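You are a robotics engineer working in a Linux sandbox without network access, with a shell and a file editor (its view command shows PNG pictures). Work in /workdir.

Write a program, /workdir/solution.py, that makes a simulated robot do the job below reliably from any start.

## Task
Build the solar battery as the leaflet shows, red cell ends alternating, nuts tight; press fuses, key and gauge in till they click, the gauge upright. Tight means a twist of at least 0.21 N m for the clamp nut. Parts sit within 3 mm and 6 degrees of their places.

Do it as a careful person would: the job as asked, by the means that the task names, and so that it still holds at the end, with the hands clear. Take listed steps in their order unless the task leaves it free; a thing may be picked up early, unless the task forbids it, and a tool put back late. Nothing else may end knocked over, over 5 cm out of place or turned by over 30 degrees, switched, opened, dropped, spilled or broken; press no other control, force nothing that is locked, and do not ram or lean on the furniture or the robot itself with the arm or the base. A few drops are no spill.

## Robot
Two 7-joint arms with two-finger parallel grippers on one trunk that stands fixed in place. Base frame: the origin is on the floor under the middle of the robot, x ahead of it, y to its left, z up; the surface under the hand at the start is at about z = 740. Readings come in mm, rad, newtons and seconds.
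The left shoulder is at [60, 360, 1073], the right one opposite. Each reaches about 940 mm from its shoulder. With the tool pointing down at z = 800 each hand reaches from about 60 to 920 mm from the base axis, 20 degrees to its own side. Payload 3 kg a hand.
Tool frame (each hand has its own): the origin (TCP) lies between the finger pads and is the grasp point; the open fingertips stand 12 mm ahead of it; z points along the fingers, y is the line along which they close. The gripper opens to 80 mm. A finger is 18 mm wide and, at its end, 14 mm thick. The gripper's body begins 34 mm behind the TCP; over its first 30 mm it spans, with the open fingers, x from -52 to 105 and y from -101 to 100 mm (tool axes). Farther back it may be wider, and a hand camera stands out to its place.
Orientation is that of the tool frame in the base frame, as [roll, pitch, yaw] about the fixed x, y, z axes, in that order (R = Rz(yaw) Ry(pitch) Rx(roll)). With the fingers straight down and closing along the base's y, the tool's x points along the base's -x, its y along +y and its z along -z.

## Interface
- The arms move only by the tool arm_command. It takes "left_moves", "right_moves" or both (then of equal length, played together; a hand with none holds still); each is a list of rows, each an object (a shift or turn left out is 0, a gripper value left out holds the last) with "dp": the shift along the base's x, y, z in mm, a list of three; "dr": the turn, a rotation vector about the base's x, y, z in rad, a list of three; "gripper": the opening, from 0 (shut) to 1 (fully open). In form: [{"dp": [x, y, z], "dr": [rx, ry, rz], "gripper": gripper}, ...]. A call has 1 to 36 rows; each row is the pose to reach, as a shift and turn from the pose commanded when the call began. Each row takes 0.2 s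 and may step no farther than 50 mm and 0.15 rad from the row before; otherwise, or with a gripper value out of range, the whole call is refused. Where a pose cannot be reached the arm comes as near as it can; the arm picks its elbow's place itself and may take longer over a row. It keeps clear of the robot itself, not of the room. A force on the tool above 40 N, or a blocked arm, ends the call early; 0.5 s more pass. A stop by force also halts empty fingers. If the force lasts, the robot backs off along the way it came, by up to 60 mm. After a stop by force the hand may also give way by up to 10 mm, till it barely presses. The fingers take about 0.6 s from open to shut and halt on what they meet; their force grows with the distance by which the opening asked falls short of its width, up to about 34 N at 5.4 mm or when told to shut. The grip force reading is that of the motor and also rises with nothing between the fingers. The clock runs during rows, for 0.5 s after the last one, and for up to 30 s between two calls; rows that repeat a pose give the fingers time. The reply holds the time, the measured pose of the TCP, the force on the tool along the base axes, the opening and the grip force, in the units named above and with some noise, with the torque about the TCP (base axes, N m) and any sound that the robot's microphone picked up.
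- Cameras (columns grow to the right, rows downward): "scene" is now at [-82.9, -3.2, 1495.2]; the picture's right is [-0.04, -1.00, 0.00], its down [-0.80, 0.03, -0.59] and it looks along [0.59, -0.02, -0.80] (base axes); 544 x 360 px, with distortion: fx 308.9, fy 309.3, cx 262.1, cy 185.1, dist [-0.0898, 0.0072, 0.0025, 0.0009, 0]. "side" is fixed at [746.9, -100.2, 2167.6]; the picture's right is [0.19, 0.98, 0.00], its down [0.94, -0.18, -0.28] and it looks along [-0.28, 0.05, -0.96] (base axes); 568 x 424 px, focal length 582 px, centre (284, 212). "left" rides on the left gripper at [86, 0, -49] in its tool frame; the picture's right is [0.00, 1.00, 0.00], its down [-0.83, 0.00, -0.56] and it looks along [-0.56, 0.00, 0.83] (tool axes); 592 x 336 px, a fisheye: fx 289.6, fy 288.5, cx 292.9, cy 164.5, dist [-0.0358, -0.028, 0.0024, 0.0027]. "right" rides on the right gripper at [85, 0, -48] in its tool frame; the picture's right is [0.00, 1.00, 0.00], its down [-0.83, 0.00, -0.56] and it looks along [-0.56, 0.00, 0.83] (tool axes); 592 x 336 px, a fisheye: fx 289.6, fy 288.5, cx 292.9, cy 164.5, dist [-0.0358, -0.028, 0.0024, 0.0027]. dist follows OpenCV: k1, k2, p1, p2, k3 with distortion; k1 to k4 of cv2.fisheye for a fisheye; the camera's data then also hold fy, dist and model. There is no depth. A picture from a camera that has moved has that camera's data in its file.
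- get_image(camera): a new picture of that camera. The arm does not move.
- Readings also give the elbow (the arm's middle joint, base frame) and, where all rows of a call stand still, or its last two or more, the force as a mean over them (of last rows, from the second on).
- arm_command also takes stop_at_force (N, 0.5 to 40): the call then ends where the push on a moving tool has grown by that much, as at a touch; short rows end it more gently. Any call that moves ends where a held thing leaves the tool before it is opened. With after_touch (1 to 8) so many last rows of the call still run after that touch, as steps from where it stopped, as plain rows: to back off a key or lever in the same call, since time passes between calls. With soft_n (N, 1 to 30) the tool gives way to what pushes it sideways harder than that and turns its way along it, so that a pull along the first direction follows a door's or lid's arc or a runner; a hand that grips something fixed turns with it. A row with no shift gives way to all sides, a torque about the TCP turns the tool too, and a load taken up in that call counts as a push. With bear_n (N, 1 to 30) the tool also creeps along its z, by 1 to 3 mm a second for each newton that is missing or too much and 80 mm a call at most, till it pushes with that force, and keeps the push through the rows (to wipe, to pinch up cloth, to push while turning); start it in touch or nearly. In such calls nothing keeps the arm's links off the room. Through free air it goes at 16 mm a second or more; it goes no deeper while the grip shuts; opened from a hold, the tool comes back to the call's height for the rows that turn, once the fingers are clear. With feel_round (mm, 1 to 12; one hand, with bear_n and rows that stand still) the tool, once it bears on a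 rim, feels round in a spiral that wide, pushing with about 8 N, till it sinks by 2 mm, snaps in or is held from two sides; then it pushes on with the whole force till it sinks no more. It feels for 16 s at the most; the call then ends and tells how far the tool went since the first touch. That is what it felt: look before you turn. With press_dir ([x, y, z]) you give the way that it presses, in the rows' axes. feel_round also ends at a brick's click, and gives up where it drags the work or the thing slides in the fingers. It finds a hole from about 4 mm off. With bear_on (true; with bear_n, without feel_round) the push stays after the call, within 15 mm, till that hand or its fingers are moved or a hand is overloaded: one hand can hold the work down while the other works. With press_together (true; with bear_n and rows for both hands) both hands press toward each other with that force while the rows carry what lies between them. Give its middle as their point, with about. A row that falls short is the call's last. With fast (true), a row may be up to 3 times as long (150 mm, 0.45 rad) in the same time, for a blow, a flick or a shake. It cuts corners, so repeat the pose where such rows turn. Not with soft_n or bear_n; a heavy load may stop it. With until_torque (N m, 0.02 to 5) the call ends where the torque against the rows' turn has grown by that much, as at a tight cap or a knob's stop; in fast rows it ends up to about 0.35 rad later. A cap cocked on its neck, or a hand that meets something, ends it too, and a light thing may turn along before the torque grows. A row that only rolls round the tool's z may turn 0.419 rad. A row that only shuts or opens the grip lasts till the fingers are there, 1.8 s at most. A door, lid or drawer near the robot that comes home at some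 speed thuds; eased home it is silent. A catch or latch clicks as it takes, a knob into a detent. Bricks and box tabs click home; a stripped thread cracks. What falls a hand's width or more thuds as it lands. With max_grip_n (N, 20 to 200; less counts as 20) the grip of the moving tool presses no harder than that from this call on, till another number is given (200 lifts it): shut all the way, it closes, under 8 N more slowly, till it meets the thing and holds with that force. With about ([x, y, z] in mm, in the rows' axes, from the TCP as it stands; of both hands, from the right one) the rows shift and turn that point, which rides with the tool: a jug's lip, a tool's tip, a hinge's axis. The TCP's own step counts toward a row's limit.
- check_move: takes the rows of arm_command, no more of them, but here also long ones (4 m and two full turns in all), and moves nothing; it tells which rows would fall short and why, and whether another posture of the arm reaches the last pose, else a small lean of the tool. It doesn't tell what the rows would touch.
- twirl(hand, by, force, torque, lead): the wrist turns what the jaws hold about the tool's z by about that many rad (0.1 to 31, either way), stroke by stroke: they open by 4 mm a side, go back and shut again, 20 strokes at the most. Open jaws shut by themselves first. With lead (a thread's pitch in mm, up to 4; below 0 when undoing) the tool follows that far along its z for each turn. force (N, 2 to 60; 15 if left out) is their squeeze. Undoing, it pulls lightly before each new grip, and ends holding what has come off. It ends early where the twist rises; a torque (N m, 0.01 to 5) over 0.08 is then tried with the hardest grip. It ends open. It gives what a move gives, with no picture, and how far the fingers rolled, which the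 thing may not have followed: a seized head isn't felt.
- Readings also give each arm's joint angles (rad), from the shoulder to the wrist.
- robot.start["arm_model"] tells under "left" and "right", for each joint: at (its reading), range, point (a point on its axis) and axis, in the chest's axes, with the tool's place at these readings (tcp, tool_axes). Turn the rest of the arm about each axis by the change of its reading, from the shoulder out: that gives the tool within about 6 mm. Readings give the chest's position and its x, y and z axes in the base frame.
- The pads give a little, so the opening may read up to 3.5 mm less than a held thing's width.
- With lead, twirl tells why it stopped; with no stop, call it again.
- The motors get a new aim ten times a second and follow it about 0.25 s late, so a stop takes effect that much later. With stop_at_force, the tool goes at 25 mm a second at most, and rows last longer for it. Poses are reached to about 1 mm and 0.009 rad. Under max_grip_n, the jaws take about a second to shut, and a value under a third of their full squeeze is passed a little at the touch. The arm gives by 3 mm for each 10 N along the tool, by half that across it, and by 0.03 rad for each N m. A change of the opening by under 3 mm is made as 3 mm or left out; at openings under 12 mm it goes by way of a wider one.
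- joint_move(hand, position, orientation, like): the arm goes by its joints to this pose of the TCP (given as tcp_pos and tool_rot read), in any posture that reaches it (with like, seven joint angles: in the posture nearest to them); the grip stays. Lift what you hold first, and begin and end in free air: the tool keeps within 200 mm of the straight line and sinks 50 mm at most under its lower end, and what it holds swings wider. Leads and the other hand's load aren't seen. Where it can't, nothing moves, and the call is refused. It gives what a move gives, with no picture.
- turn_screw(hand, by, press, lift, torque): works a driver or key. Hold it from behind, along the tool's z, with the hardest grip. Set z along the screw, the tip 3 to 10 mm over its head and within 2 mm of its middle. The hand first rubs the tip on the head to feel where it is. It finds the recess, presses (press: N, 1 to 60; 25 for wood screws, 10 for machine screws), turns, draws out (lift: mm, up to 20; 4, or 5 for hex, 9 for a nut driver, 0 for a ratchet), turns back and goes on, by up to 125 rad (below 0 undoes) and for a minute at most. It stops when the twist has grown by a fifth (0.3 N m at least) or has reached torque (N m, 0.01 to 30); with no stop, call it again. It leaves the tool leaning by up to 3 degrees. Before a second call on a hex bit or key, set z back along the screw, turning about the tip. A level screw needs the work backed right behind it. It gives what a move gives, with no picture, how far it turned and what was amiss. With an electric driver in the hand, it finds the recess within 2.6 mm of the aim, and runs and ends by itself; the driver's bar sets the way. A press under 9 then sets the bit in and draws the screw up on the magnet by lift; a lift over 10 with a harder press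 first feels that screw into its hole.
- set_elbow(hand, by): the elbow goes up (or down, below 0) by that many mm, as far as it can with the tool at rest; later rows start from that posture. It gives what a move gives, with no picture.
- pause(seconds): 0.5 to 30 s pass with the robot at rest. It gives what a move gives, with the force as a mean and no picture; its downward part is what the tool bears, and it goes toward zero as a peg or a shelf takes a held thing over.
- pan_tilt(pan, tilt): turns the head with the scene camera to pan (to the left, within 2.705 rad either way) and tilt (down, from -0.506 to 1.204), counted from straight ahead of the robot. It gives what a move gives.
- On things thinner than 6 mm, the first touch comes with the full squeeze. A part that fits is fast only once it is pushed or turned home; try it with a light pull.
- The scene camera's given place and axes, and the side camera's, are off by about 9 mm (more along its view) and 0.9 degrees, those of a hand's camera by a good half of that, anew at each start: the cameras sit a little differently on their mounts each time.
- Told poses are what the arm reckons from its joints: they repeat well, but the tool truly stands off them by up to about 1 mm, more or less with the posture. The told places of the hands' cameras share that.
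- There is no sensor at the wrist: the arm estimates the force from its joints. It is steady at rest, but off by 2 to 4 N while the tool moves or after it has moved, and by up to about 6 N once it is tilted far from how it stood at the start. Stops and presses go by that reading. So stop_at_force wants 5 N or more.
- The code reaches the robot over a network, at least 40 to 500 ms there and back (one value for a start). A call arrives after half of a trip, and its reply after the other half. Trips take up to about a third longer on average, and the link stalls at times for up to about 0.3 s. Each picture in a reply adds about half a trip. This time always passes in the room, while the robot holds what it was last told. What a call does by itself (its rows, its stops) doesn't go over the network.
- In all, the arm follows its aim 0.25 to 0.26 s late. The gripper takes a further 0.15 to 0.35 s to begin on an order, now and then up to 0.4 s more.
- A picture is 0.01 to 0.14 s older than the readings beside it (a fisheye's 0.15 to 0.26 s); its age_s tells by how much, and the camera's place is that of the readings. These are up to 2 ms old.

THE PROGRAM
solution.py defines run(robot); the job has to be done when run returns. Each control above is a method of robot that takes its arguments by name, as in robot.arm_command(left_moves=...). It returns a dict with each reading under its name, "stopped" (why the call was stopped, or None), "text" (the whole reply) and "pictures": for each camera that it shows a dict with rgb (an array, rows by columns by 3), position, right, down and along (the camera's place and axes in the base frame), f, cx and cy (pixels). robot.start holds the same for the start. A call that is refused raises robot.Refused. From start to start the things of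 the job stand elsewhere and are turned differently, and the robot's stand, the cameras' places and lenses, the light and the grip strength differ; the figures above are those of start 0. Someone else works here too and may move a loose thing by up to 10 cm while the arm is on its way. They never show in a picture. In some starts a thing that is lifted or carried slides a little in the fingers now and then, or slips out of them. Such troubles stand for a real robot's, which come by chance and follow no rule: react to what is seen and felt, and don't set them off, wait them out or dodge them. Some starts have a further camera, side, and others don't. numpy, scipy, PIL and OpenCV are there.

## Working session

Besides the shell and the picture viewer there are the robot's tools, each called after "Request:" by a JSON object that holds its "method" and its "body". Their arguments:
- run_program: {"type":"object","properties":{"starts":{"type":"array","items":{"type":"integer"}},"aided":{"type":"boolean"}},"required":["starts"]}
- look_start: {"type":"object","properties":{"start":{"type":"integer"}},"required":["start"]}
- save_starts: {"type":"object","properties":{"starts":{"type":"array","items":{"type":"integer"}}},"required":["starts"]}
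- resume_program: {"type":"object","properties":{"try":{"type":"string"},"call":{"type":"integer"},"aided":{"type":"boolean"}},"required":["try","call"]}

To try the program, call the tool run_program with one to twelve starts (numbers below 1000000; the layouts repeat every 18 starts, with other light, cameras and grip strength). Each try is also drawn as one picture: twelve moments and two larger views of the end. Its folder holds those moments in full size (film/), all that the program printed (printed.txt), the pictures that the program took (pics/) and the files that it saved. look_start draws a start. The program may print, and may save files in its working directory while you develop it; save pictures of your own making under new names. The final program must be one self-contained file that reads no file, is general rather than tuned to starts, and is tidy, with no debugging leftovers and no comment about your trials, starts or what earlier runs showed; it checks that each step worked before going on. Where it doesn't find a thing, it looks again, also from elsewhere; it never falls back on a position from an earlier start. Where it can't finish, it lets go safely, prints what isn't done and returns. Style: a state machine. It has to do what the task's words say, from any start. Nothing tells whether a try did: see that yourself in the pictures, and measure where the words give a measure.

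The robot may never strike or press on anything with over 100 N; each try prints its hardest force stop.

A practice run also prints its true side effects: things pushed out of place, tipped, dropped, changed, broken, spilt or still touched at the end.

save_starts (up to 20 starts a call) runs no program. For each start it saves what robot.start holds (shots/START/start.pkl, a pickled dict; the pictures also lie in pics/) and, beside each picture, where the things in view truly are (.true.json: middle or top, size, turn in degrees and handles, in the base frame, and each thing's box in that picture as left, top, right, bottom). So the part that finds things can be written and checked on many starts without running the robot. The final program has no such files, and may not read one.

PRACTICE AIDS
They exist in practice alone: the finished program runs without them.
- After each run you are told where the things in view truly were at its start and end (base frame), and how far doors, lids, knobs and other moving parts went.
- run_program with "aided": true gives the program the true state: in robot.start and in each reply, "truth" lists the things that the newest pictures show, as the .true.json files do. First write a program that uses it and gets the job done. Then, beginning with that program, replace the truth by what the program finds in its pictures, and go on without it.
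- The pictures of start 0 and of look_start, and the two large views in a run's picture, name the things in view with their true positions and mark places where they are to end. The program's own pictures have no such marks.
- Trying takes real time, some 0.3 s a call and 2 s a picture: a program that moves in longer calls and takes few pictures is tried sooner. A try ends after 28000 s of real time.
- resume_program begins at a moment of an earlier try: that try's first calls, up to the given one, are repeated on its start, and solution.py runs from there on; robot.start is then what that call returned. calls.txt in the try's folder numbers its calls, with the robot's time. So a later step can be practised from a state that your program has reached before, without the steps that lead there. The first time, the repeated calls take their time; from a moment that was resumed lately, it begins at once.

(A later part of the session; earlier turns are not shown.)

```bash
cd /workdir; cat src/j_job.py
```

```text
# ---------------------------------------------------------------- the job

SURVEY_SPOTS = [(-200, 400), (-40, 400), (130, 400), (130, 140), (-40, 140), (-200, 140)]
CASE_VIEWS = [(290, 0.9, 0.55), (290, 0.0, 0.7), (270, -1.2, 0.35), (250, -2.5, 0.2)]
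HEAD_TURNS = [(0.0, 0.9), (0.0, 1.1), (0.3, 0.9), (-0.3, 0.9), (0.0, 0.7)]
NEAR = Leeway((6, 6, 2), (0.01, 0.01, 0.15))
UNSTEADY = Leeway((4, 4, 4), (0.05, 0.05, 0.05))
SIGHTED = Leeway((4, 4, 2), (0.004, 0.004, 0.03))
HALF_TURN = pose(axes=rot(Z * PI))
MOST_TROUBLES, MOST_PLANS = 8, 20
ENDINGS = {"rest": "in place", "click": "in place and clicked", "screw": "in place and tight"}
SEATED_TWIST, LAST_TURN = 0.25, 0.26


class Job(Mover):
    """The state machine. Each state is a method that returns the next one.

    views are those of the work in hand. lost are the things that have to be looked for, as they were last known.
    case_checked tells whether the case has been looked for since a part was last taken up or let go.
    rounds counts how often each arm has looked over the table.
    """

    def __init__(self, robot):
        super().__init__(robot)
        self.steps, self.views, self.lost = leaflet_steps(), [], []
        self.step = self.steps[0]
        self.plan = self.on_table = None
        self.case_checked, self.rounds = False, Counter()

    def run(self, state):
        """Goes from state to state. Whatever fails in one, a move or a reckoning, leads to recovery."""
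        while state:
            try:
                state = state()
            except (Trouble, self.robot.Refused, ArithmeticError, LookupError, ValueError) as trouble:
                print(f"{self.step.shape.name}: {trouble}")
                self.step.troubles += 1
                beyond = self.step.troubles - MOST_TROUBLES
                state = self.recover if beyond < 3 else self.give_up if beyond == 3 else None
        left = [step.shape.name for step in self.steps if not step.part]
        print("not done: " + ", ".join(left) if left else "the battery is built")

    # ------------------------------------------------------------ knowing where things are

    def find_case(self):
        picture = self.robot.start["pictures"]["scene"]
        if self.step.troubles:
            for arm in self.arms:
                self.park(arm, 250)
            pan, tilt = HEAD_TURNS[(self.step.troubles - 1) % len(HEAD_TURNS)]
            self.robot.pan_tilt(pan=pan, tilt=tilt)
            picture = self.robot.get_image(camera="scene")["pictures"]["scene"]
        T = find_case(View(picture, Lens()))
        if T is None:
            raise Trouble("the case is not to be seen")
        self.case = Thing(CASE, pose([*T[:2, 3], TABLE_Z], rot(Z * heading(T))))
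        behind = Shape("room for the leaflet", [box(300, 600, (0, 4), "white")], step=10)
        self.things = [self.case, Thing(behind, self.case.T @ pose([225, 0, 130], LEAFLET.rests[0]))]
        return self.survey

    def look_over_table(self, arm):
        """Views of the table on the arm's side, from other sides each time."""
        yaws = np.roll([0, -0.5 * arm.side, 0.5 * arm.side], self.rounds[arm])
        self.rounds[arm] += 1
        views = [self.look_at(arm, apply(self.case.T, [x, arm.side * y, 0]), 300, yaws, (0.15, 0.35, 0.55, 0.75))
                 for x, y in SURVEY_SPOTS]
        return [view for view in views if view]

    def survey(self):
        views = []
        for arm in self.arms:
            own = self.look_over_table(arm)
            own += [self.look_at(arm, apply(self.case.T, [-40, 0, 35]), distance, arm.side * yaw * np.array([1, 0.8, 0.6]),
                                 (lean, lean + 0.2, lean - 0.2)) for distance, yaw, lean in CASE_VIEWS]
            own = [view for view in own if view]
            self.case.T = calibrate_on_case(arm.lens, own[-7:])
            views += own
        self.case.T = fit(CASE, shifted(self.case.T, Z * (TABLE_Z - self.case.T[2, 3])), views, STANDING, reaches=(3, 2, 1.5))
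        chart = Chart(views, [self.case, find_leaflet(views, self.case)])
        chart.find([PRESSURE_PLATE, FULL_RACK, BLOCK] + [CELL] * 4)
        chart.find([LINK] * 3 + [GAUGE, KEY, NUT, NUT, *FUSES.values()])
        chart.find(list(TERMINALS.values()))
        self.things, self.on_table = chart.things, chart.on_table & ~chart.clutter()
        for thing in list(self.things):
            if thing.shape is FULL_RACK:
                thing.shape = RACK
                self.things += [Thing(INSULATOR, thing.T @ pose([0, y, RACK_FLOOR])) for y in RACK_Y]
        self.discover(views)
        self.look_again(views, self.missing)
        return self.choose

    def look_again(self, views, is_amiss):
        for arm in self.arms:
            if is_amiss():
                views += self.look_over_table(arm)
                self.discover(views)

    def missing(self):
        wanted = Counter([RACK, BLOCK] + [step.shape for step in self.steps])
        return list((wanted - Counter(thing.shape for thing in self.things)).elements())

    def discover(self, views):
        """Adds the missing things that the views show, however they lie, and those that these have pushed away."""
        for _ in range(2):
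            wanted, step = self.missing(), self.step
            if not (views and wanted):
                break
            chart = Chart(views, self.things, self.on_table)
            chart.find([shape for shape in wanted if not shape.grips])
            guesses = [Thing(step.shape, self.case.T @ step.place @ turn, fitted=True) for turn in (np.eye(4), HALF_TURN)]
            chart.find_again([shape for shape in wanted if shape.grips], self.lost + guesses)
            pushed = [thing for thing in self.things if thing not in chart.things]
            self.things = [thing if thing in self.things else replace(thing, fitted=False) for thing in chart.things]
            self.lost = [thing for thing in self.lost + pushed if thing.shape in self.missing()]
            if not pushed:
                break
        for thing in (thing for thing in self.things if not thing.fixed):
            others = self.around(thing)
            thing.T = oriented(thing, best_views(views, apply(thing.T, thing.shape.high * Z), others, 4), others)

    def lose(self, thing):
        self.things.remove(thing)
        self.lost.append(thing)

    def look_round(self, spot, arm):
        """Views of a spot from three sides."""
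        turn = (0.0, 0.5, -0.5)[self.step.troubles % 3]
        views = [self.look_at(arm, spot, 270, yaw + turn + np.array([0, 0.4, -0.4]), (0.45, 0.25, 0.05))
                 for yaw in (-1.3, 0, 1.3)]
        return [view for view in views if view]

    def search(self):
        views = []
        for thing in self.lost:
            if thing in self.lost:
                level = level_at(thing.middle, self.around())
                spot = np.r_[thing.middle[:2], min(thing.middle[2], level + thing.shape.radius)]
                views += self.look_round(spot, min(self.arms, key=lambda arm: abs(length((spot - arm.pivots[0])[:2]) - 480)))
                if self.case_in_view(views)[1]:
                    self.refit_case(views)
                self.discover(views)
        self.look_again(views, lambda: self.lost or self.step.shape in self.missing())
        if self.step.shape in self.missing():
            raise Trouble("it is nowhere to be seen")
        self.lost = []
        return self.choose

    def refit_case(self, views):
        """Finds in the views where the case stands now. What is fitted to it has gone along."""
        fitted = [thing for thing in self.things if thing.fitted]
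        loose, found = self.around(self.case, *fitted), []
        for guess in [self.case, *Chart(views, loose, self.on_table).standing(CASE, 1)] if views else ():
            others = loose + [Thing(thing.shape, guess.T @ inv(self.case.T) @ thing.T) for thing in fitted]
            found.append(judged(CASE, fit(CASE, guess.T, views, STANDING, others), views, others))
        best = max(found, key=lambda case: case.quality, default=self.case)
        note("follow", pose_error(CASE, best.T, self.case.T), [round(case.quality, 2) for case in found])
        if best.quality > 0.5:
            move = best.T @ inv(self.case.T)
            for thing in [self.case, *fitted]:
                thing.T = move @ thing.T

    def follow_case(self):
        """Looks at the case and the step's place from farther off and from several sides."""
        arm, place = self.plan.holds[-1].arm, inv(self.case.T) @ self.plan.target
        views = self.look_round((self.case.middle + self.plan.target[:3, 3]) / 2, arm)
        self.refit_case(views)
        self.plan.target, self.views, self.case_checked = self.case.T @ place, self.views + views, True
        return self.carry if arm.held else self.check

    def sighted(self, part, leeway, least=0.5):
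        """Fits the part to the views. Tells whether the newest ones bear it out."""
        others, found = self.around(part), []
        for turn in (0, -0.16, 0.16):
            T = fit(part.shape, turned(part.T, Z * turn, part.middle), self.views, leeway, others, (6, 5, 4, 3, 2, 2, 1.5))
            found.append((judged(part.shape, T, self.views[-2:], others).quality - 0.2 * abs(turn), T))
        quality, T = max(found, key=lambda candidate: candidate[0])
        shown = len(edge_points(self.views[-1], part.shape, T, others)[0]) > 30
        if quality < least or (shown and judged(part.shape, T, self.views[-1:], others).quality < 0.7 * least):
            return False
        part.T = dial_upward(T, self.views, others) if part.shape is GAUGE and part in self.around() and part.upright else T
        return True

    def sight(self, arm, part, leeway, least=0.5):
        """Takes another view of a part before the hand goes on to it, and sees that its neighbours are where they were."""
        self.views.append(self.look(arm))
        gone = [] if self.step.troubles > 1 else [
            thing for thing in self.around(part) if not thing.fixed and length(thing.middle - arm.T[:3, 3]) < 280
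            and is_gone(thing, self.views[-1], self.around(thing))]
        for thing in gone:
            self.lose(thing)
        if gone or not self.sighted(part, leeway, least):
            raise Trouble(f"the {(gone or [part])[0].shape.name} is not where it was")

    def watch(self, arm):
        """Looks how the part sits in the hand. Returns the view."""
        part, view = arm.held, self.look(arm)
        if arm.has_lost():
            raise Trouble(f"the {part.shape.name} has slipped out of the hand")
        part.T = in_fingers(part, arm.T, view)
        arm.in_hand = inv(arm.T) @ part.T
        return view

    def case_in_view(self, views):
        """The case's pose as the views show it, and whether they fail to bear that out."""
        others = [thing for thing in self.things if thing is not self.case]
        frame = fit(CASE, self.case.T, views, SIGHTED, others, (5, 4, 3, 2, 2, 1.5))
        match, count = edge_match(CASE, frame, views, others)
        note("case", pose_error(CASE, frame, self.case.T)[:3], match, count)
        return frame, match < 0.36 and count > 120

    def seat(self):
        """The step's place, as the views show it."""
        frame = self.case_in_view(self.views)[0]
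        seat = frame @ inv(self.case.T) @ self.plan.target
        if self.step.shape is LINK or self.step.shape in TERMINALS.values():
            posts = []
            for cell in (thing for thing in self.things if thing.shape is CELL):
                if abs(apply(inv(self.case.T), cell.middle)[1] - self.step.place[1, 3]) < 33:
                    T = fit(CELL, frame @ inv(self.case.T) @ cell.T, self.views, Leeway((1, 1, 1), (0.01, 0.01, 0.02)),
                            [thing for thing in self.things if thing is not cell], (4, 3, 2, 2, 1.5))
                    both = apply(T, [(x, 0, WASHER_TOP) for x in (-POST_X, POST_X)])
                    posts.append(both[length(both - seat[:3, 3]).argmin()])
            seat = pose(np.mean(posts, 0), seat[:3, :3])
        return seat

    def at_place(self, shape, T):
        """Whether a thing of this shape and pose is the step's part, at or over its place."""
        return shape is self.step.shape and length((T - self.case.T @ self.step.place)[:2, 3]) < 4

    # ------------------------------------------------------------ taking a part

    def choose(self):
        todo = [step for step in self.steps if not step.part]
        if not todo or todo[0].troubles >= MOST_TROUBLES or todo[0].plans >= MOST_PLANS:
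            return self.finish
        self.step, self.plan = todo[0], None
        if self.lost or self.step.shape in self.missing():
            return self.search
        for part in (thing for thing in self.things if thing.shape.grips):
            part.T = shifted(part.T, Z * max(0.0, TABLE_Z - foot_of(part)))
        self.step.plans += 1
        self.plan = next(filter(None, (next_plan(self.arms, self.things, self.step, self.case, self.on_table, caution)
                                       for caution in range(min(2 * self.step.bumps, 4), -1, -2))), None)
        if not self.plan:
            self.lose(next(thing for thing in self.things if thing.shape is self.step.shape and not thing.fitted))
            raise Trouble("no hand can take it to its place")
        return self.approach

    def widest(self, arm, T, width, least=LEAST_PLAY):
        """How far the fingers can open round the plan's part where it has this width."""
        plays = [play for play in (9, 6, 4) if self.room_for(arm, T, width + 2 * play, self.plan.part) >= 1]
        return min(width + 2 * max([least, *plays]), FULL_OPENING)

    def approach(self):
        part, hold = self.plan.part, self.plan.holds[0]
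        planned, self.views = part.T, []
        opening = self.widest(hold.arm, part.T @ hold.grip.T, hold.grip.width)
        if not self.go(hold.arm, [shifted(part.T @ hold.grip.T, Z * up) for up in (HOVER, 150, 190)], opening):
            raise Trouble(f"there is no way to the {part.shape.name}")
        self.sight(hold.arm, part, NEAR)
        part.T = oriented(part, self.views, self.around(part))
        off = pose_error(part.shape, part.T, planned)
        return self.grasp if length(off[:3]) < 6 and length(off[3:]) < 0.2 else self.choose

    def close_in(self, hold, part, leeway, lowest):
        """Lets the open hand down round a part, looking at it on the way, and shuts the fingers."""
        arm, grip = hold.arm, hold.grip
        arm.line(shifted(part.T @ grip.T, Z * 40))
        self.sight(arm, part, leeway)
        goal = part.T @ grip.T
        goal[2, 3] = max(goal[2, 3], lowest)
        arm.line(shifted(goal, Z * 32))
        if arm.touch(goal, 8, 4.5):
            if arm.T[2, 3] > goal[2, 3] + 1.5:
                self.step.bumps += 1
                raise Trouble(f"the {arm.name} hand met something on its way to the {part.shape.name}")
            arm.line(shifted(goal, Z * 1.5))
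        self.sight(arm, part, leeway, 0.3)
        arm.grip = grip
        arm.fingers(0)
        if arm.has_lost() or arm.opening > grip.width + 1.5:
            raise Trouble(f"the fingers did not close on the {part.shape.name}")
        arm.held, arm.in_hand = part, squared(inv(arm.T) @ part.T, grip)
        part.T, self.case_checked = arm.T @ arm.in_hand, False

    def grasp(self):
        part, hold = self.plan.part, self.plan.holds[0]
        level = max(TABLE_Z, foot_of(part))
        self.close_in(hold, part, NEAR, (part.T @ hold.grip.T)[2, 3] + level - foot_of(part) - 0.5)
        if self.step.ending == "screw" and self.at_place(part.shape, part.T):
            return self.tighten
        self.watch(hold.arm)
        hold.arm.line(shifted(hold.arm.T, Z * HOVER), shift=25)
        return self.hand_over if len(self.plan.holds) > 1 else self.carry

    def hand_over(self):
        part, (first, second) = self.plan.part, self.plan.holds
        giver, taker, self.views = first.arm, second.arm, []
        if not self.go(giver, [self.plan.meeting @ inv(giver.in_hand)]):
            raise Trouble("there is no way to the meeting place")
        self.watch(giver)
        goal = part.T @ second.grip.T
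        if not self.go(taker, [shifted(goal, Z * 90)], self.widest(taker, goal, second.grip.width, 5)):
            raise Trouble("there is no way to the meeting place")
        self.sight(taker, part, UNSTEADY)
        self.close_in(second, part, UNSTEADY, TABLE_Z)
        giver.let_go(first.grip.width + 10)
        giver.line(giver.T @ pose(-Z * 70), shift=20)
        self.watch(taker)
        self.park(giver, giver.side * self.case.T[1, 3] + 120)
        return self.carry

    # ------------------------------------------------------------ setting it down

    def carry(self):
        arm, part = self.plan.holds[-1].arm, self.plan.part
        fitting = self.at_place(part.shape, self.plan.target)
        goal = shifted(self.plan.target @ inv(arm.in_hand), Z * self.step.entry * fitting)
        if not self.go(arm, [shifted(goal, Z * up) for up in (70, HOVER, 150)]):
            raise Trouble(f"there is no way to the place of the {part.shape.name}")
        self.views = [self.watch(arm)]
        if not fitting:
            return self.put_down
        in_doubt = self.step.troubles > 1 or self.case_in_view(self.views)[1]
        return self.follow_case if in_doubt and not self.case_checked else self.insert

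    def put_down(self):
        arm, part = self.plan.holds[-1].arm, self.plan.part
        goal = self.plan.target @ inv(arm.in_hand)
        arm.line(shifted(goal, Z * 30), shift=25)
        if not arm.touch(shifted(goal, Z * 8), 6, 4.5):
            arm.touch(shifted(goal, -Z * 6), 6, 1.5)
        self.release(arm)
        part.T = shifted(self.plan.target, (part.T - self.plan.target)[:3, 3] * [1, 1, 0])
        if self.plan.holds[-1].grip.rough or self.step.troubles or not self.sighted(part, NEAR, 0.6):
            self.lose(part)
        return self.choose

    def release(self, arm):
        """Lets go and rises, with a view from down there and one from above."""
        arm.held, self.case_checked = None, False
        arm.let_go(self.widest(arm, arm.T, arm.grip.width))
        self.views = [self.look(arm)]
        arm.line(shifted(arm.T, Z * 75), shift=20)
        self.views.append(self.look(arm))

    def insert(self):
        arm, step = self.plan.holds[-1].arm, self.step
        arm.line(shifted(self.seat() @ inv(arm.in_hand), Z * (step.entry + 18)), shift=25)
        self.views.append(self.watch(arm))
        goal, clicks = self.seat() @ inv(arm.in_hand), arm.clicks
        if clearance(goal, arm.opening, self.around()) < -2:
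            raise Trouble("the hand has no room as the part sits in it now")

        def height():
            return arm.T[2, 3] - goal[2, 3]

        arm.line(shifted(goal, Z * (step.entry + 6)))
        arm.touch(shifted(goal, -Z * 8), 7, 2)
        note("sunk", arm.T[:3, 3] - goal[:3, 3], arm.force)
        if height() > step.entry - 4 and arm.clicks == clicks:
            arm.press(10, 3, feel_round=3 + min(step.troubles, 2))
            note("felt", arm.T[:3, 3] - goal[:3, 3], arm.force)
            if height() > step.entry - 3 and arm.clicks == clicks:
                raise Trouble("it does not go in")
        if step.ending == "screw":
            return self.tighten
        if step.ending == "click" or height() > 4:
            arm.press(28 if step.ending == "click" else 12)
            note("pressed", arm.T[:3, 3] - goal[:3, 3], arm.force)
        if step.ending == "click" and arm.clicks == clicks:
            raise Trouble("it does not click")
        in_doubt = step.ending == "rest" and height() > 4 or (step.shape is INSULATOR and arm.grip.width < 10)
        self.release(arm)
        return self.follow_case if in_doubt else self.check

    def tighten(self):
        """Runs the nut down till it has twice been felt to bear, and then gives it a last turn with the hardest grip."""
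        arm, nut = self.plan.holds[-1].arm, self.plan.part
        centre = np.r_[arm.T[:2, 3], (self.plan.target @ inv(arm.in_hand))[2, 3] + 2.5]
        arm.held, nut.T, stops = None, self.plan.target, 0
        for _ in range(7):
            stops += arm.twirl(22, SEATED_TWIST)
            note("twirl", stops, arm.T[:3, 3] - centre)
            arm.line(pose(centre, rot(Z * yaw_and_tilt(arm.unwound(LAST_TURN + 0.3))[0]) @ DOWN))
            if stops == 2:
                arm.wring(LAST_TURN)
                self.release(arm)
                return self.check
        raise Trouble("it does not come tight")

    def fault(self):
        """What the views show to be wrong with the part that was just fitted, or None."""
        shape, others, seat = self.step.shape, self.around(self.plan.part), self.seat()
        T = fit(shape, seat, self.views, Leeway((3, 3, 3), (0.05, 0.05, 0.05)), others)
        if shape is GAUGE:
            T = dial_upward(T, self.views, others)
        off, quality = pose_error(shape, T, seat), judged(shape, T, self.views, others).quality
        belied = any(covered > 1000 and good[0] < 0.45 * covered
                     for good, covered in (colour_match(shape, T, [view], others) for view in self.views if shape.radius > 40))
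        note("check", off[:3], np.degrees(off[3:]).round(1), quality, "BELIED" * belied)
        if belied or quality < 0.42 or np.any(np.abs(off) > [3.5, 3.5, 3.5, 0.11, 0.11, 0.09]):
            return "it does not sit in its place"
        if shape is INSULATOR and any(juts_out(Thing(shape, T), view, others) > 0.2 for view in self.views[-3:]):
            return "it stands cocked in its slot"
        if shape.folds == 1 and judged(shape, T @ HALF_TURN, self.views, others).quality > quality:
            return "it is the wrong way round"
        return None

    def check(self):
        """A part that seems amiss gets a second look before it is taken out again."""
        if fault := self.fault():
            if not self.case_checked:
                return self.follow_case
            raise Trouble(fault)
        self.step.part = part = self.plan.part
        part.T, part.fitted = self.plan.target, True
        print(f"{part.shape.name}: {ENDINGS[self.step.ending]}")
        return self.choose

    # ------------------------------------------------------------ when something went wrong

    def recover(self):
        """Frees the hands. A part that is still held is put down, any other one is looked for."""
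        plan, self.plan = self.plan, None
        if plan:
            self.step.setbacks.update(hold.grip for hold in plan.holds)
        for arm in self.arms:
            if arm.grip and (not arm.held or arm.has_lost()):
                arm.let_go(max(arm.opening, arm.grip.width + 6))
        if plan and plan.part in self.around():
            self.lose(plan.part)
        for arm in sorted(self.arms, key=lambda arm: arm.T[2, 2]):
            self.draw_back(arm)
        for arm in self.arms:
            if arm.held:
                self.plan = Planner(self.arms, self.around(), Counter()).unload(arm, self.on_table, 2 * (self.step.troubles - 1))
                return self.carry
        return self.find_case if self.on_table is None else self.choose

    def draw_back(self, arm):
        """Takes the hand up out of tight places, or back if it lies level."""
        way = Z if arm.T[2, 2] < -0.7 else -arm.T[:3, 2]
        tight = self.room_for(arm, arm.T, arm.opening) < FAR
        goal = self.cruising(arm, shifted(arm.unwound(0.15), 70 * way * tight), 0)
        if not np.allclose(goal, arm.T):
            arm.line(goal, shift=20)

    def give_up(self):
        """Sets down what is still held right where the hand is."""
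        for arm in self.arms:
            if arm.held:
                arm.touch(shifted(arm.T, Z * (TABLE_Z - 5 - foot_of(arm.held))), 6, 5)
                arm.let_go(arm.grip.width + 8)
                arm.play(between(arm.T, shifted(arm.T, Z * 100), shift=20))
        return self.finish

    def finish(self):
        for arm in self.arms:
            self.park(arm, 100)


def squared(in_hand, grip):
    """A part's pose in the hand once the pads have turned it square and pushed it to the middle."""
    in_hand = turned(in_hand, swing(in_hand[:3, :3] @ grip.T[:3, 1], Y), apply(in_hand, grip.T[:3, 3]))
    return shifted(in_hand, -Y * apply(in_hand, grip.T[:3, 3])[1])


def run(robot):
    job = Job(robot)
    job.run(job.find_case)
```

```bash
cd /workdir; cat src/d_vision.py
```

```text
# ---------------------------------------------------------------- pictures

def ramp(value, zero, one):
    return np.clip((value - zero) / (one - zero), 0, 1)


def band(value, a, b, c, d):
    return ramp(value, a, b) * ramp(value, d, c)


class Lens:
    """What is learnt about one camera: how it truly sits on its mount, and how it shows the table's green."""

    def __init__(self):
        self.mount = np.zeros(6)
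        self.greens = []

    def balance(self, rgb):
        hue, saturation, value = cv2.split(cv2.cvtColor(rgb, cv2.COLOR_RGB2HSV))
        table = (hue > 38) & (hue < 80) & (saturation > 35) & (value > 30) & (value < 215)
        if table.mean() > 0.08 or not self.greens:
            self.greens.append(np.median(rgb[table], 0) if table.any() else np.array([92.0, 110.0, 84.0]))
        cast = np.median([g / g[1] for g in self.greens], 0)
        return np.array([0.835, 1.0, 0.765]) / cast * 110 / np.median([g[1] for g in self.greens])


class View:
    """A picture and the camera that took it. hands are the (pose, opening) of the hands that may hide things."""

    def __init__(self, picture, lens, hands=()):
        self.lens = lens
        self.image = (picture["rgb"] * lens.balance(picture["rgb"])).astype(np.float32)
        u, _, vt = np.linalg.svd(np.array([picture["right"], picture["down"], picture["along"]], float).T)
        self.told = pose(picture["position"], u @ vt)
        self.focal = np.array([picture["f"], picture.get("fy", picture["f"])], float)
        self.centre = np.array([picture["cx"], picture["cy"]], float)
        self.dist = np.array(picture.get("dist", np.zeros(5)), float)
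        self.fisheye = picture.get("model") == "fisheye"
        self.hulls = []
        for T, opening in hands:
            own = length(apply(T, CAMERA_PLACE) - self.eye) < 30
            if own or length(T[:3, 3] - self.eye) < 400 or not self.fisheye:
                self.hulls += [(hull.placed(T, opening), hull) for hull in ([*FINGERS, PALM] if own else HAND)]

    @property
    def T(self):
        return self.told @ pose(self.lens.mount[:3], rot(self.lens.mount[3:]))

    @property
    def eye(self):
        return apply(self.told, self.lens.mount[:3])

    def project(self, points):
        """Pixels of the points; those outside the lens's field fall far outside the picture."""
        q = apply(inv(self.T), points)
        k, radius = self.dist, length(q[..., :2])
        off_axis = np.arctan2(radius, q[..., 2])
        if self.fisheye:
            t2 = off_axis ** 2
            bent = off_axis * (1 + t2 * (k[0] + t2 * (k[1] + t2 * (k[2] + t2 * k[3]))))
            m = q[..., :2] * (bent / np.maximum(radius, 1e-9))[..., None]
        else:
            x, y = (q[..., i] / np.maximum(q[..., 2], 1) for i in (0, 1))
            r2 = x * x + y * y
            g = 1 + r2 * (k[0] + r2 * (k[1] + r2 * k[4]))
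            m = np.stack([x * g + 2 * k[2] * x * y + k[3] * (r2 + 2 * x * x),
                          y * g + k[2] * (r2 + 2 * y * y) + 2 * k[3] * x * y], -1)
        return np.where((off_axis < 0.98)[..., None], m * self.focal + self.centre, -1000.0)

    def slopes(self, points):
        """The points' pixels, and how these change per mm along each base axis."""
        pixels = self.project(points + np.vstack([np.zeros(3), 0.01 * np.eye(3)])[:, None])
        return pixels[0], np.moveaxis(pixels[1:] - pixels[0], 0, -1) / 0.01

    def inside(self, pixels, border=3):
        rows, columns = self.image.shape[:2]
        return np.all((pixels > border) & (pixels < [columns - 1 - border, rows - 1 - border]), -1)

    def sees(self, points, things=(), margin=1.5):
        """Which points are in the picture and hidden neither by a hand nor by one of the things."""
        seen, eye = self.inside(self.project(points)), self.eye
        if not seen.any():
            return seen
        middle = points[seen].mean(0)
        extent, way = length(points[seen] - middle).max() + margin, middle - eye

        def in_the_way(centre, radius):
            t = min(max((centre - eye) @ way / (way @ way), 0), 1)
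            return math.dist(centre, eye + t * way) < radius + extent * min(1, 1.3 * t + 0.2)

        for T, hull in self.hulls:
            if in_the_way(apply(T, hull.middle), hull.radius):
                seen[seen] = ~hull.hides(apply(inv(T), points[seen]), apply(inv(T), eye), margin)
        for thing in things:
            if in_the_way(thing.middle, thing.shape.radius):
                seen[seen] = ~thing.hides(points[seen], eye)
        return seen

    def covered(self, things, colours=None):
        """The pixels that the hands and the things take up; if colours are given, only their pieces in those."""
        mask = np.zeros(self.image.shape[:2], np.uint8)
        clouds = [apply(thing.T, wire) for thing in things for colour, wire in thing.shape.wires
                  if colours is None or colour in colours]
        clouds += [apply(T, hull.skin) for T, hull in self.hulls if hull is not PALM]
        for cloud in clouds:
            pixels = self.project(cloud)
            pixels = np.rint(pixels[pixels[:, 0] > -1000]).astype(np.int32)
            if len(pixels) > 2:
                cv2.fillConvexPoly(mask, cv2.convexHull(pixels), 1)
        return cv2.dilate(mask, np.ones((5, 5), np.uint8)) > 0

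    @cached_property
    def colours(self):
        """For each pixel, how well it fits each of COLOURS, from 0 to 255."""
        rgb = cv2.GaussianBlur(self.image, (0, 0), 0.7)
        hue = (cv2.cvtColor(rgb, cv2.COLOR_RGB2HSV)[..., 0] + 60) % 360 - 60
        value = rgb.max(-1)
        depth = (value - rgb.min(-1)) / (value + 10)
        green = (rgb[..., 1] - (rgb[..., 0] + rgb[..., 2]) / 2) / (value + 50)
        plain = ramp(depth * (value + 10) / (value + 25), 0.27, 0.19) * ramp(green, 0.085, 0.055)
        fits = {"table": band(hue, 68, 82, 165, 185) * ramp(green, 0.045, 0.08),
                "red": band(hue, -35, -22, 9, 15) * ramp(depth, 0.22, 0.36),
                "orange": band(hue, 9, 15, 36, 44) * ramp(depth, 0.4, 0.54),
                "yellow": band(hue, 32, 39, 54, 60) * ramp(depth, 0.38, 0.52),
                "lime": band(hue, 47, 54, 72, 82) * ramp(depth, 0.3, 0.42),
                "blue": band(hue, 180, 195, 240, 255) * ramp(depth, 0.26, 0.4),
                "wood": band(hue, 8, 15, 38, 48) * band(depth, 0.18, 0.28, 0.58, 0.7),
                "black": np.maximum(plain * ramp(value, 95, 70), ramp(value, 58, 40) * ramp(depth, 0.45, 0.35)),
                "grey": plain * band(value, 25, 45, 150, 185),
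                "white": plain * ramp(value, 95, 135),
                "brass": band(hue, 12, 22, 65, 80) * ramp(depth, 0.15, 0.3),
                "metal": plain * ramp(value, 45, 75)}
        return (255 * np.stack([fits[colour] for colour in COLOURS])).astype(np.uint8)

    @cached_property
    def ridges(self):
        """For each pixel, the edges near it: a complex number whose angle is twice that of their normal."""
        rgb = cv2.GaussianBlur(self.image, (0, 0), 0.7)
        rise = cv2.Sobel(rgb, -1, 1, 0, scale=0.125) + 1j * cv2.Sobel(rgb, -1, 0, 1, scale=0.125)
        doubled = np.sum(rise ** 2, -1) / (25 + 0.25 * rgb.mean(-1)) ** 2
        doubled *= ramp(np.sqrt(np.abs(doubled)), 0.05, 0.3) / (np.abs(doubled) + 1e-9)
        return ndimage.gaussian_filter(doubled, 1.0).astype(np.complex64)

    def index(self, pixels):
        rows, columns = self.image.shape[:2]
        return tuple(np.clip(pixels[..., k] + 0.5, 0, size - 1).astype(int) for k, size in ((1, rows), (0, columns)))

    def likeness(self, pixels, paints):
        """How well the pixels fit the colours of these numbers, from 0 to 1."""
        return self.colours[(paints, *self.index(pixels))] / 255.0

    def sample(self, pixels):
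        flat = pixels.reshape(len(pixels), -1, 2).astype(np.float32)
        colours = cv2.remap(self.image, flat, None, cv2.INTER_CUBIC, borderMode=cv2.BORDER_REPLICATE)
        return colours.reshape(*pixels.shape[:-1], 3)


# ---------------------------------------------------------------- poses from edges

@dataclass
class Edges:
    """A model's edge points in one view: how far off the picture's edges lie, in pixels across each edge."""
    points: np.ndarray
    slope: np.ndarray
    offset: np.ndarray
    trust: np.ndarray


def edge_points(view, shape, T, others):
    """The shape's edge points that the view should show, with their pixels, slopes and directions in the picture."""
    local, tangents = shape.contours(apply(inv(T), view.eye))
    points = apply(T, local)
    seen = view.sees(points + 0.5 * unit(view.eye - points), others)
    points, tangents = points[seen], tangents[seen] @ T[:3, :3].T
    pixels, slopes = view.slopes(points)
    along, scale = np.einsum("nij,nj->ni", slopes, tangents), np.abs(slopes).max((1, 2), initial=0)
    keep = (length(along) > 0.25 * scale) & (scale < 20)
    return points[keep], pixels[keep], slopes[keep], unit(along[keep])


def ridge_match(shape, T, views, others, shifts, most=300):
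    """For each shift of the pose, how well the shape's edges lie near like edges of the pictures."""
    total, count = np.zeros(len(shifts)), 1
    for view in views:
        points, pixels, slopes, along = edge_points(view, shape, T, others)
        k = thinned(np.arange(len(points)), most)
        near = view.ridges[view.index(pixels[k] + moved(slopes[k], shifts))]
        total, count = total - (near @ (along[k] @ [1, -1j]) ** 2).real, count + len(k)
    return total / count


def moved(slopes, shifts):
    """How far each of the shifts takes each point in the picture."""
    return (shifts @ slopes.reshape(-1, 3).T).reshape(len(shifts), -1, 2)


def thinned(items, most):
    if len(items) <= most:
        return items
    return items[np.unique((np.arange(most) * 0.61803 % 1 * len(items)).astype(int))]


def snapped(shape, T, views, others, shifts, turns):
    """The best by its edges among the pose's shifts and turns about the vertical."""
    poses = [turned(T, Z * turn, apply(T, shape.middle)) for turn in turns]
    scores = np.array([ridge_match(shape, P, views, others, shifts) for P in poses])
    turn, shift = np.unravel_index(scores.argmax(), scores.shape)
    return shifted(poses[turn], shifts[shift])


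def find_edges(view, shape, T, others, reach):
    """Looks up to reach pixels to both sides of each edge point that the view should show."""
    points, pixels, slopes, along = edge_points(view, shape, T, others)
    if len(points) < 3:
        return Edges(np.zeros((0, 3)), np.zeros((0, 3)), np.zeros(0), np.zeros(0))
    across = along[:, ::-1] * [1, -1]
    steps = np.arange(-round(2 * reach) - 3, round(2 * reach) + 4) / 2
    grid = (pixels[:, None, None] + steps[:, None, None] * across[:, None, None]
            + np.array([-1.0, 0.0, 1.0])[:, None] * along[:, None, None])
    profile = ndimage.gaussian_filter1d(view.sample(grid).mean(2), 0.8, axis=1, mode="nearest")
    change = length(profile[:, 2:] - profile[:, :-2])
    before, here, after, steps = change[:, :-2], change[:, 1:-1], change[:, 2:], steps[2:-2]
    contrast = here / (25 + 0.25 * profile[:, 2:-2].mean(-1))
    merit = np.sqrt(contrast) * np.exp(-0.5 * (steps / (0.8 * reach)) ** 2) * ((here >= before) & (here > after))
    pick = np.arange(len(points)), merit.argmax(1)
    bend = np.minimum(before[pick] - 2 * here[pick] + after[pick], -1e-6)
    offset = steps[pick[1]] + 0.5 * np.clip(0.5 * (before[pick] - after[pick]) / bend, -0.5, 0.5)
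    trust = ramp(contrast[pick], 0.06, 0.35) * (merit[pick] > 0)
    return Edges(points, np.einsum("ni,nij->nj", across, slopes), offset, trust)


def weights(edges, reach):
    """Edges that lie far off count less, and so do those down at the table, where shadows pass for edges."""
    clear = 0.05 + ramp(edges.points[:, 2] - TABLE_Z, 1.5, 4)
    return edges.trust * clear / (1 + (edges.offset / (0.3 * reach)) ** 2) ** 2


@dataclass
class Leeway:
    """How far a pose may be from what was expected: shifts along and turns about some axes."""
    shift: tuple
    turn: tuple
    axes: np.ndarray = field(default_factory=lambda: np.eye(3))

    def stiffness(self):
        frame = np.kron(np.eye(2), self.axes)
        return frame @ np.diag(1 / np.square([*self.shift, *self.turn])) @ frame.T


STANDING = Leeway((30, 30, 0.15), (0.001, 0.001, 0.5))
LOOSE = Leeway((10, 10, 4), (0.2, 0.2, 0.3))
MOUNT_SPREAD = np.array([8, 8, 15, 0.02, 0.02, 0.02])
UNCALIBRATED = Leeway((30, 30, 10), (0.01, 0.01, 0.5))


def pose_rows(edges, middle):
    return np.hstack([edges.slope, np.cross(edges.points - middle, edges.slope)])


def pose_error(shape, T, expected):
    return np.r_[apply(T, shape.middle) - apply(expected, shape.middle), rotvec(T @ inv(expected))]


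def nudged(shape, T, step):
    return shifted(turned(T, step[3:], apply(T, shape.middle)), step[:3])


def fit(shape, expected, views, leeway, others=(), reaches=(5, 4, 3, 2, 2, 1.5, 1.5)):
    """The pose near the expected one at which the shape's edges lie best on those in the views."""
    T, stiffness = expected, leeway.stiffness()
    for reach in reaches:
        normal, pull = stiffness.copy(), -stiffness @ pose_error(shape, T, expected)
        for view in views:
            edges = find_edges(view, shape, T, others, reach)
            rows = pose_rows(edges, apply(T, shape.middle))
            weighted = rows.T * weights(edges, reach)
            normal += weighted @ rows
            pull += weighted @ edges.offset
        T = nudged(shape, T, np.linalg.solve(normal, pull))
    return T


def edge_match(shape, T, views, others=()):
    """The share of the shape's edge points in sight that lie on an edge of the picture, and their number."""
    found = [find_edges(view, shape, T, others, 2) for view in views]
    hits = np.concatenate([[], *(e.trust * np.exp(-0.5 * (e.offset / 0.7) ** 2) for e in found)])
    return hits.sum() / max(len(hits), 1), len(hits)


def calibrate(lens, views, things, reaches):
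    """Fits a camera's mount together with the standing things that its views show."""
    starts, n = [thing.T for thing in things], len(things)
    mount_stiffness = np.diag(1 / MOUNT_SPREAD ** 2)
    for reach in reaches:
        normal, pull = np.zeros((6 * n + 6, 6 * n + 6)), np.zeros(6 * n + 6)
        normal[:6, :6], pull[:6] = mount_stiffness, -mount_stiffness @ lens.mount
        for k, (thing, start) in enumerate(zip(things, starts)):
            own = np.arange(6 * k + 6, 6 * k + 12)
            stiffness = Leeway((30, 30, 0.5), (0.001, 0.001, 0.5)).stiffness()
            normal[np.ix_(own, own)] += stiffness
            pull[own] -= stiffness @ pose_error(thing.shape, thing.T, start)
            for view in views:
                edges = find_edges(view, thing.shape, thing.T, [t for t in things if t is not thing], reach)
                of_mount = -pose_rows(edges, view.eye) @ np.kron(np.eye(2), view.told[:3, :3])
                rows, used = np.hstack([of_mount, pose_rows(edges, thing.middle)]), np.r_[0:6, own]
                weighted = rows.T * weights(edges, reach)
                normal[np.ix_(used, used)] += weighted @ rows
                pull[used] += weighted @ edges.offset
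        step = np.linalg.solve(normal, pull)
        lens.mount = lens.mount + step[:6]
        for k, thing in enumerate(things):
            thing.T = nudged(thing.shape, thing.T, step[6 * k + 6:6 * k + 12])


# ---------------------------------------------------------------- poses from colour

def colour_match(shape, T, views, others=(), shifts=np.zeros((1, 3)), most=260):
    """For each shift of the pose: the pixels that have the shape's colours, and the pixels that it covers."""
    good, covered = np.zeros(len(shifts)), 0.0
    for view in views:
        eye = apply(inv(T), view.eye)
        facing = np.sum(unit(eye - shape.skin) * shape.normal, 1)
        k = thinned(np.flatnonzero(facing > 0.1), most)
        stride = np.sum(facing > 0.1) / max(len(k), 1)
        k = k[~shape.hides(shape.skin[k] + 0.3 * shape.normal[k], eye)]
        points = apply(T, shape.skin[k] + 0.3 * shape.normal[k])
        seen = view.sees(points, others)
        if seen.any():
            k, points = k[seen], points[seen]
            pixels, slopes = view.slopes(points)
            area = stride * shape.area[k] * facing[k] * (view.focal[0] / length(points - view.eye)) ** 2
            good += view.likeness(pixels + moved(slopes, shifts), shape.paint[k]) @ area
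            covered += area.sum()
    return good, covered


def resting(shape, axes, at, level):
    """The pose in which the shape, turned so, lies on a level with its middle over a point."""
    T = pose(axes=axes)
    return shifted(T, [*(at[:2] - apply(T, shape.middle)[:2]), level - apply(T, shape.hull)[:, 2].min()])


def placements(shape, rest, at, level, views, others, radius, turns):
    """The shape in one of its rests at each turn about the vertical, shifted to where its colours fit best.

    It is not shifted into another thing of its colour.
    """
    stride = max(radius / 5, 1.5)
    shifts = lattice(*[np.arange(-radius, radius + 0.1, stride)] * 2, [0])
    middles, found = apply(resting(shape, rest, at, level), shape.middle) + shifts, []
    taken = sum(thing.shape.distance(apply(inv(thing.T), middles)) < 0.4 * np.min(shape.high - shape.low)
                for thing in others if thing.shape.colour == shape.colour)
    for turn in turns:
        T = resting(shape, rot(Z * turn) @ rest, at, level)
        good, covered = colour_match(shape, T, views, others, shifts)
        good = np.where(taken, 0, good)
        found.append((2 * good.max() - covered, shifted(T, shifts[good.argmax()])))
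    return found


def find_case(view):
    """The case's rough pose, from its grey deck and dark pockets amid the table; None if the view doesn't show it."""
    grid = lattice(np.arange(200, 950, 5.0), np.arange(-500, 550, 5.0), [TABLE_Z + 36])
    pixels = view.project(grid)
    maps = {c: (view.likeness(pixels, COLOURS.index(c)) * view.inside(pixels)).reshape(150, -1)
            for c in ("table", "grey", "black")}
    maps["pocket"], maps["around"] = maps["black"] * (1 - maps["grey"] / 2), 1 - np.maximum(maps["grey"], maps["black"])
    around = lattice(*[np.arange(-200, 201, 5.0)] * 2, [0])
    guesses = []
    for turn in np.arange(-0.8, 0.81, 0.08):
        x, y, _ = (around @ rot(Z * turn)).T
        body = (np.abs(x + 38) < 75) & (np.abs(y) < 125)
        pockets = (np.abs(x) < 27) & (np.abs(y) < 80)
        zones = {"grey": body & ~pockets, "pocket": pockets, "around": ~body & (np.abs(x + 45) < 110) & (np.abs(y) < 150)}
        score = np.prod([cv2.filter2D(maps[c], -1, zone.reshape(81, 81) / zone.sum()) for c, zone in zones.items()], 0)
        guesses.append((score.max(), pose([*grid[score.argmax(), :2], TABLE_Z], rot(Z * turn))))
    T = max(guesses, key=lambda guess: guess[0])[1]
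    shifts = lattice(*[np.arange(-24, 25, 3.0)] * 2, np.arange(-18, 19, 6.0))
    T = snapped(CASE, T, [view], (), shifts, np.arange(-0.2, 0.21, 0.025))
    T = fit(CASE, T, [view], UNCALIBRATED, reaches=(3, 3, 2, 2, 2))
    match, count = edge_match(CASE, T, [view])
    return T if match > 0.45 and count > 300 else None


def calibrate_on_case(lens, views):
    """Finds how a hand camera sits on its mount, from views of the case from several sides. Returns its pose.

    One pose has to suit all the views nearly as well as each is suited by its own.
    """
    lens.mount = np.zeros(6)
    deck = lattice((-113, -38, 37), (-125, 0, 125), (DECK,))
    sightings = {view: T for view in views if (T := find_case(view)) is not None}
    if len(sightings) < 3:
        raise Trouble("the hand's camera doesn't show the case")
    alone = np.mean([edge_match(CASE, T, [view])[0] for view, T in sightings.items()])
    marks = {view: deck[unit(apply(T, deck) - view.eye) @ view.T[:3, 2] > 0.7] for view, T in sightings.items()}
    pixels = np.vstack([view.project(apply(T, marks[view])) for view, T in sightings.items()])

    def standing(p):
        return pose([p[6], p[7], TABLE_Z], rot(Z * p[8]))

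    def misfit(p):
        lens.mount = p[:6]
        off = np.vstack([view.project(apply(standing(p), marks[view])) for view in sightings]) - pixels
        return np.r_[np.clip(off, -200, 200).ravel(), p[:6] / MOUNT_SPREAD]

    start = np.r_[np.zeros(6), np.median([[*T[:2, 3], heading(T)] for T in sightings.values()], 0)]
    best = least_squares(misfit, start, loss="soft_l1", x_scale=np.r_[MOUNT_SPREAD, 10, 10, 0.02]).x
    lens.mount, case = best[:6], Thing(CASE, standing(best))
    calibrate(lens, views, [case], (3, 3, 2, 2, 1.5, 1.5, 1.5))
    together = np.mean([edge_match(CASE, case.T, [view])[0] for view in sightings])
    note('calibration', len(sightings), alone, together)
    if together < 0.8 * alone:
        raise Trouble("the views of the case don't agree")
    return case.T
```

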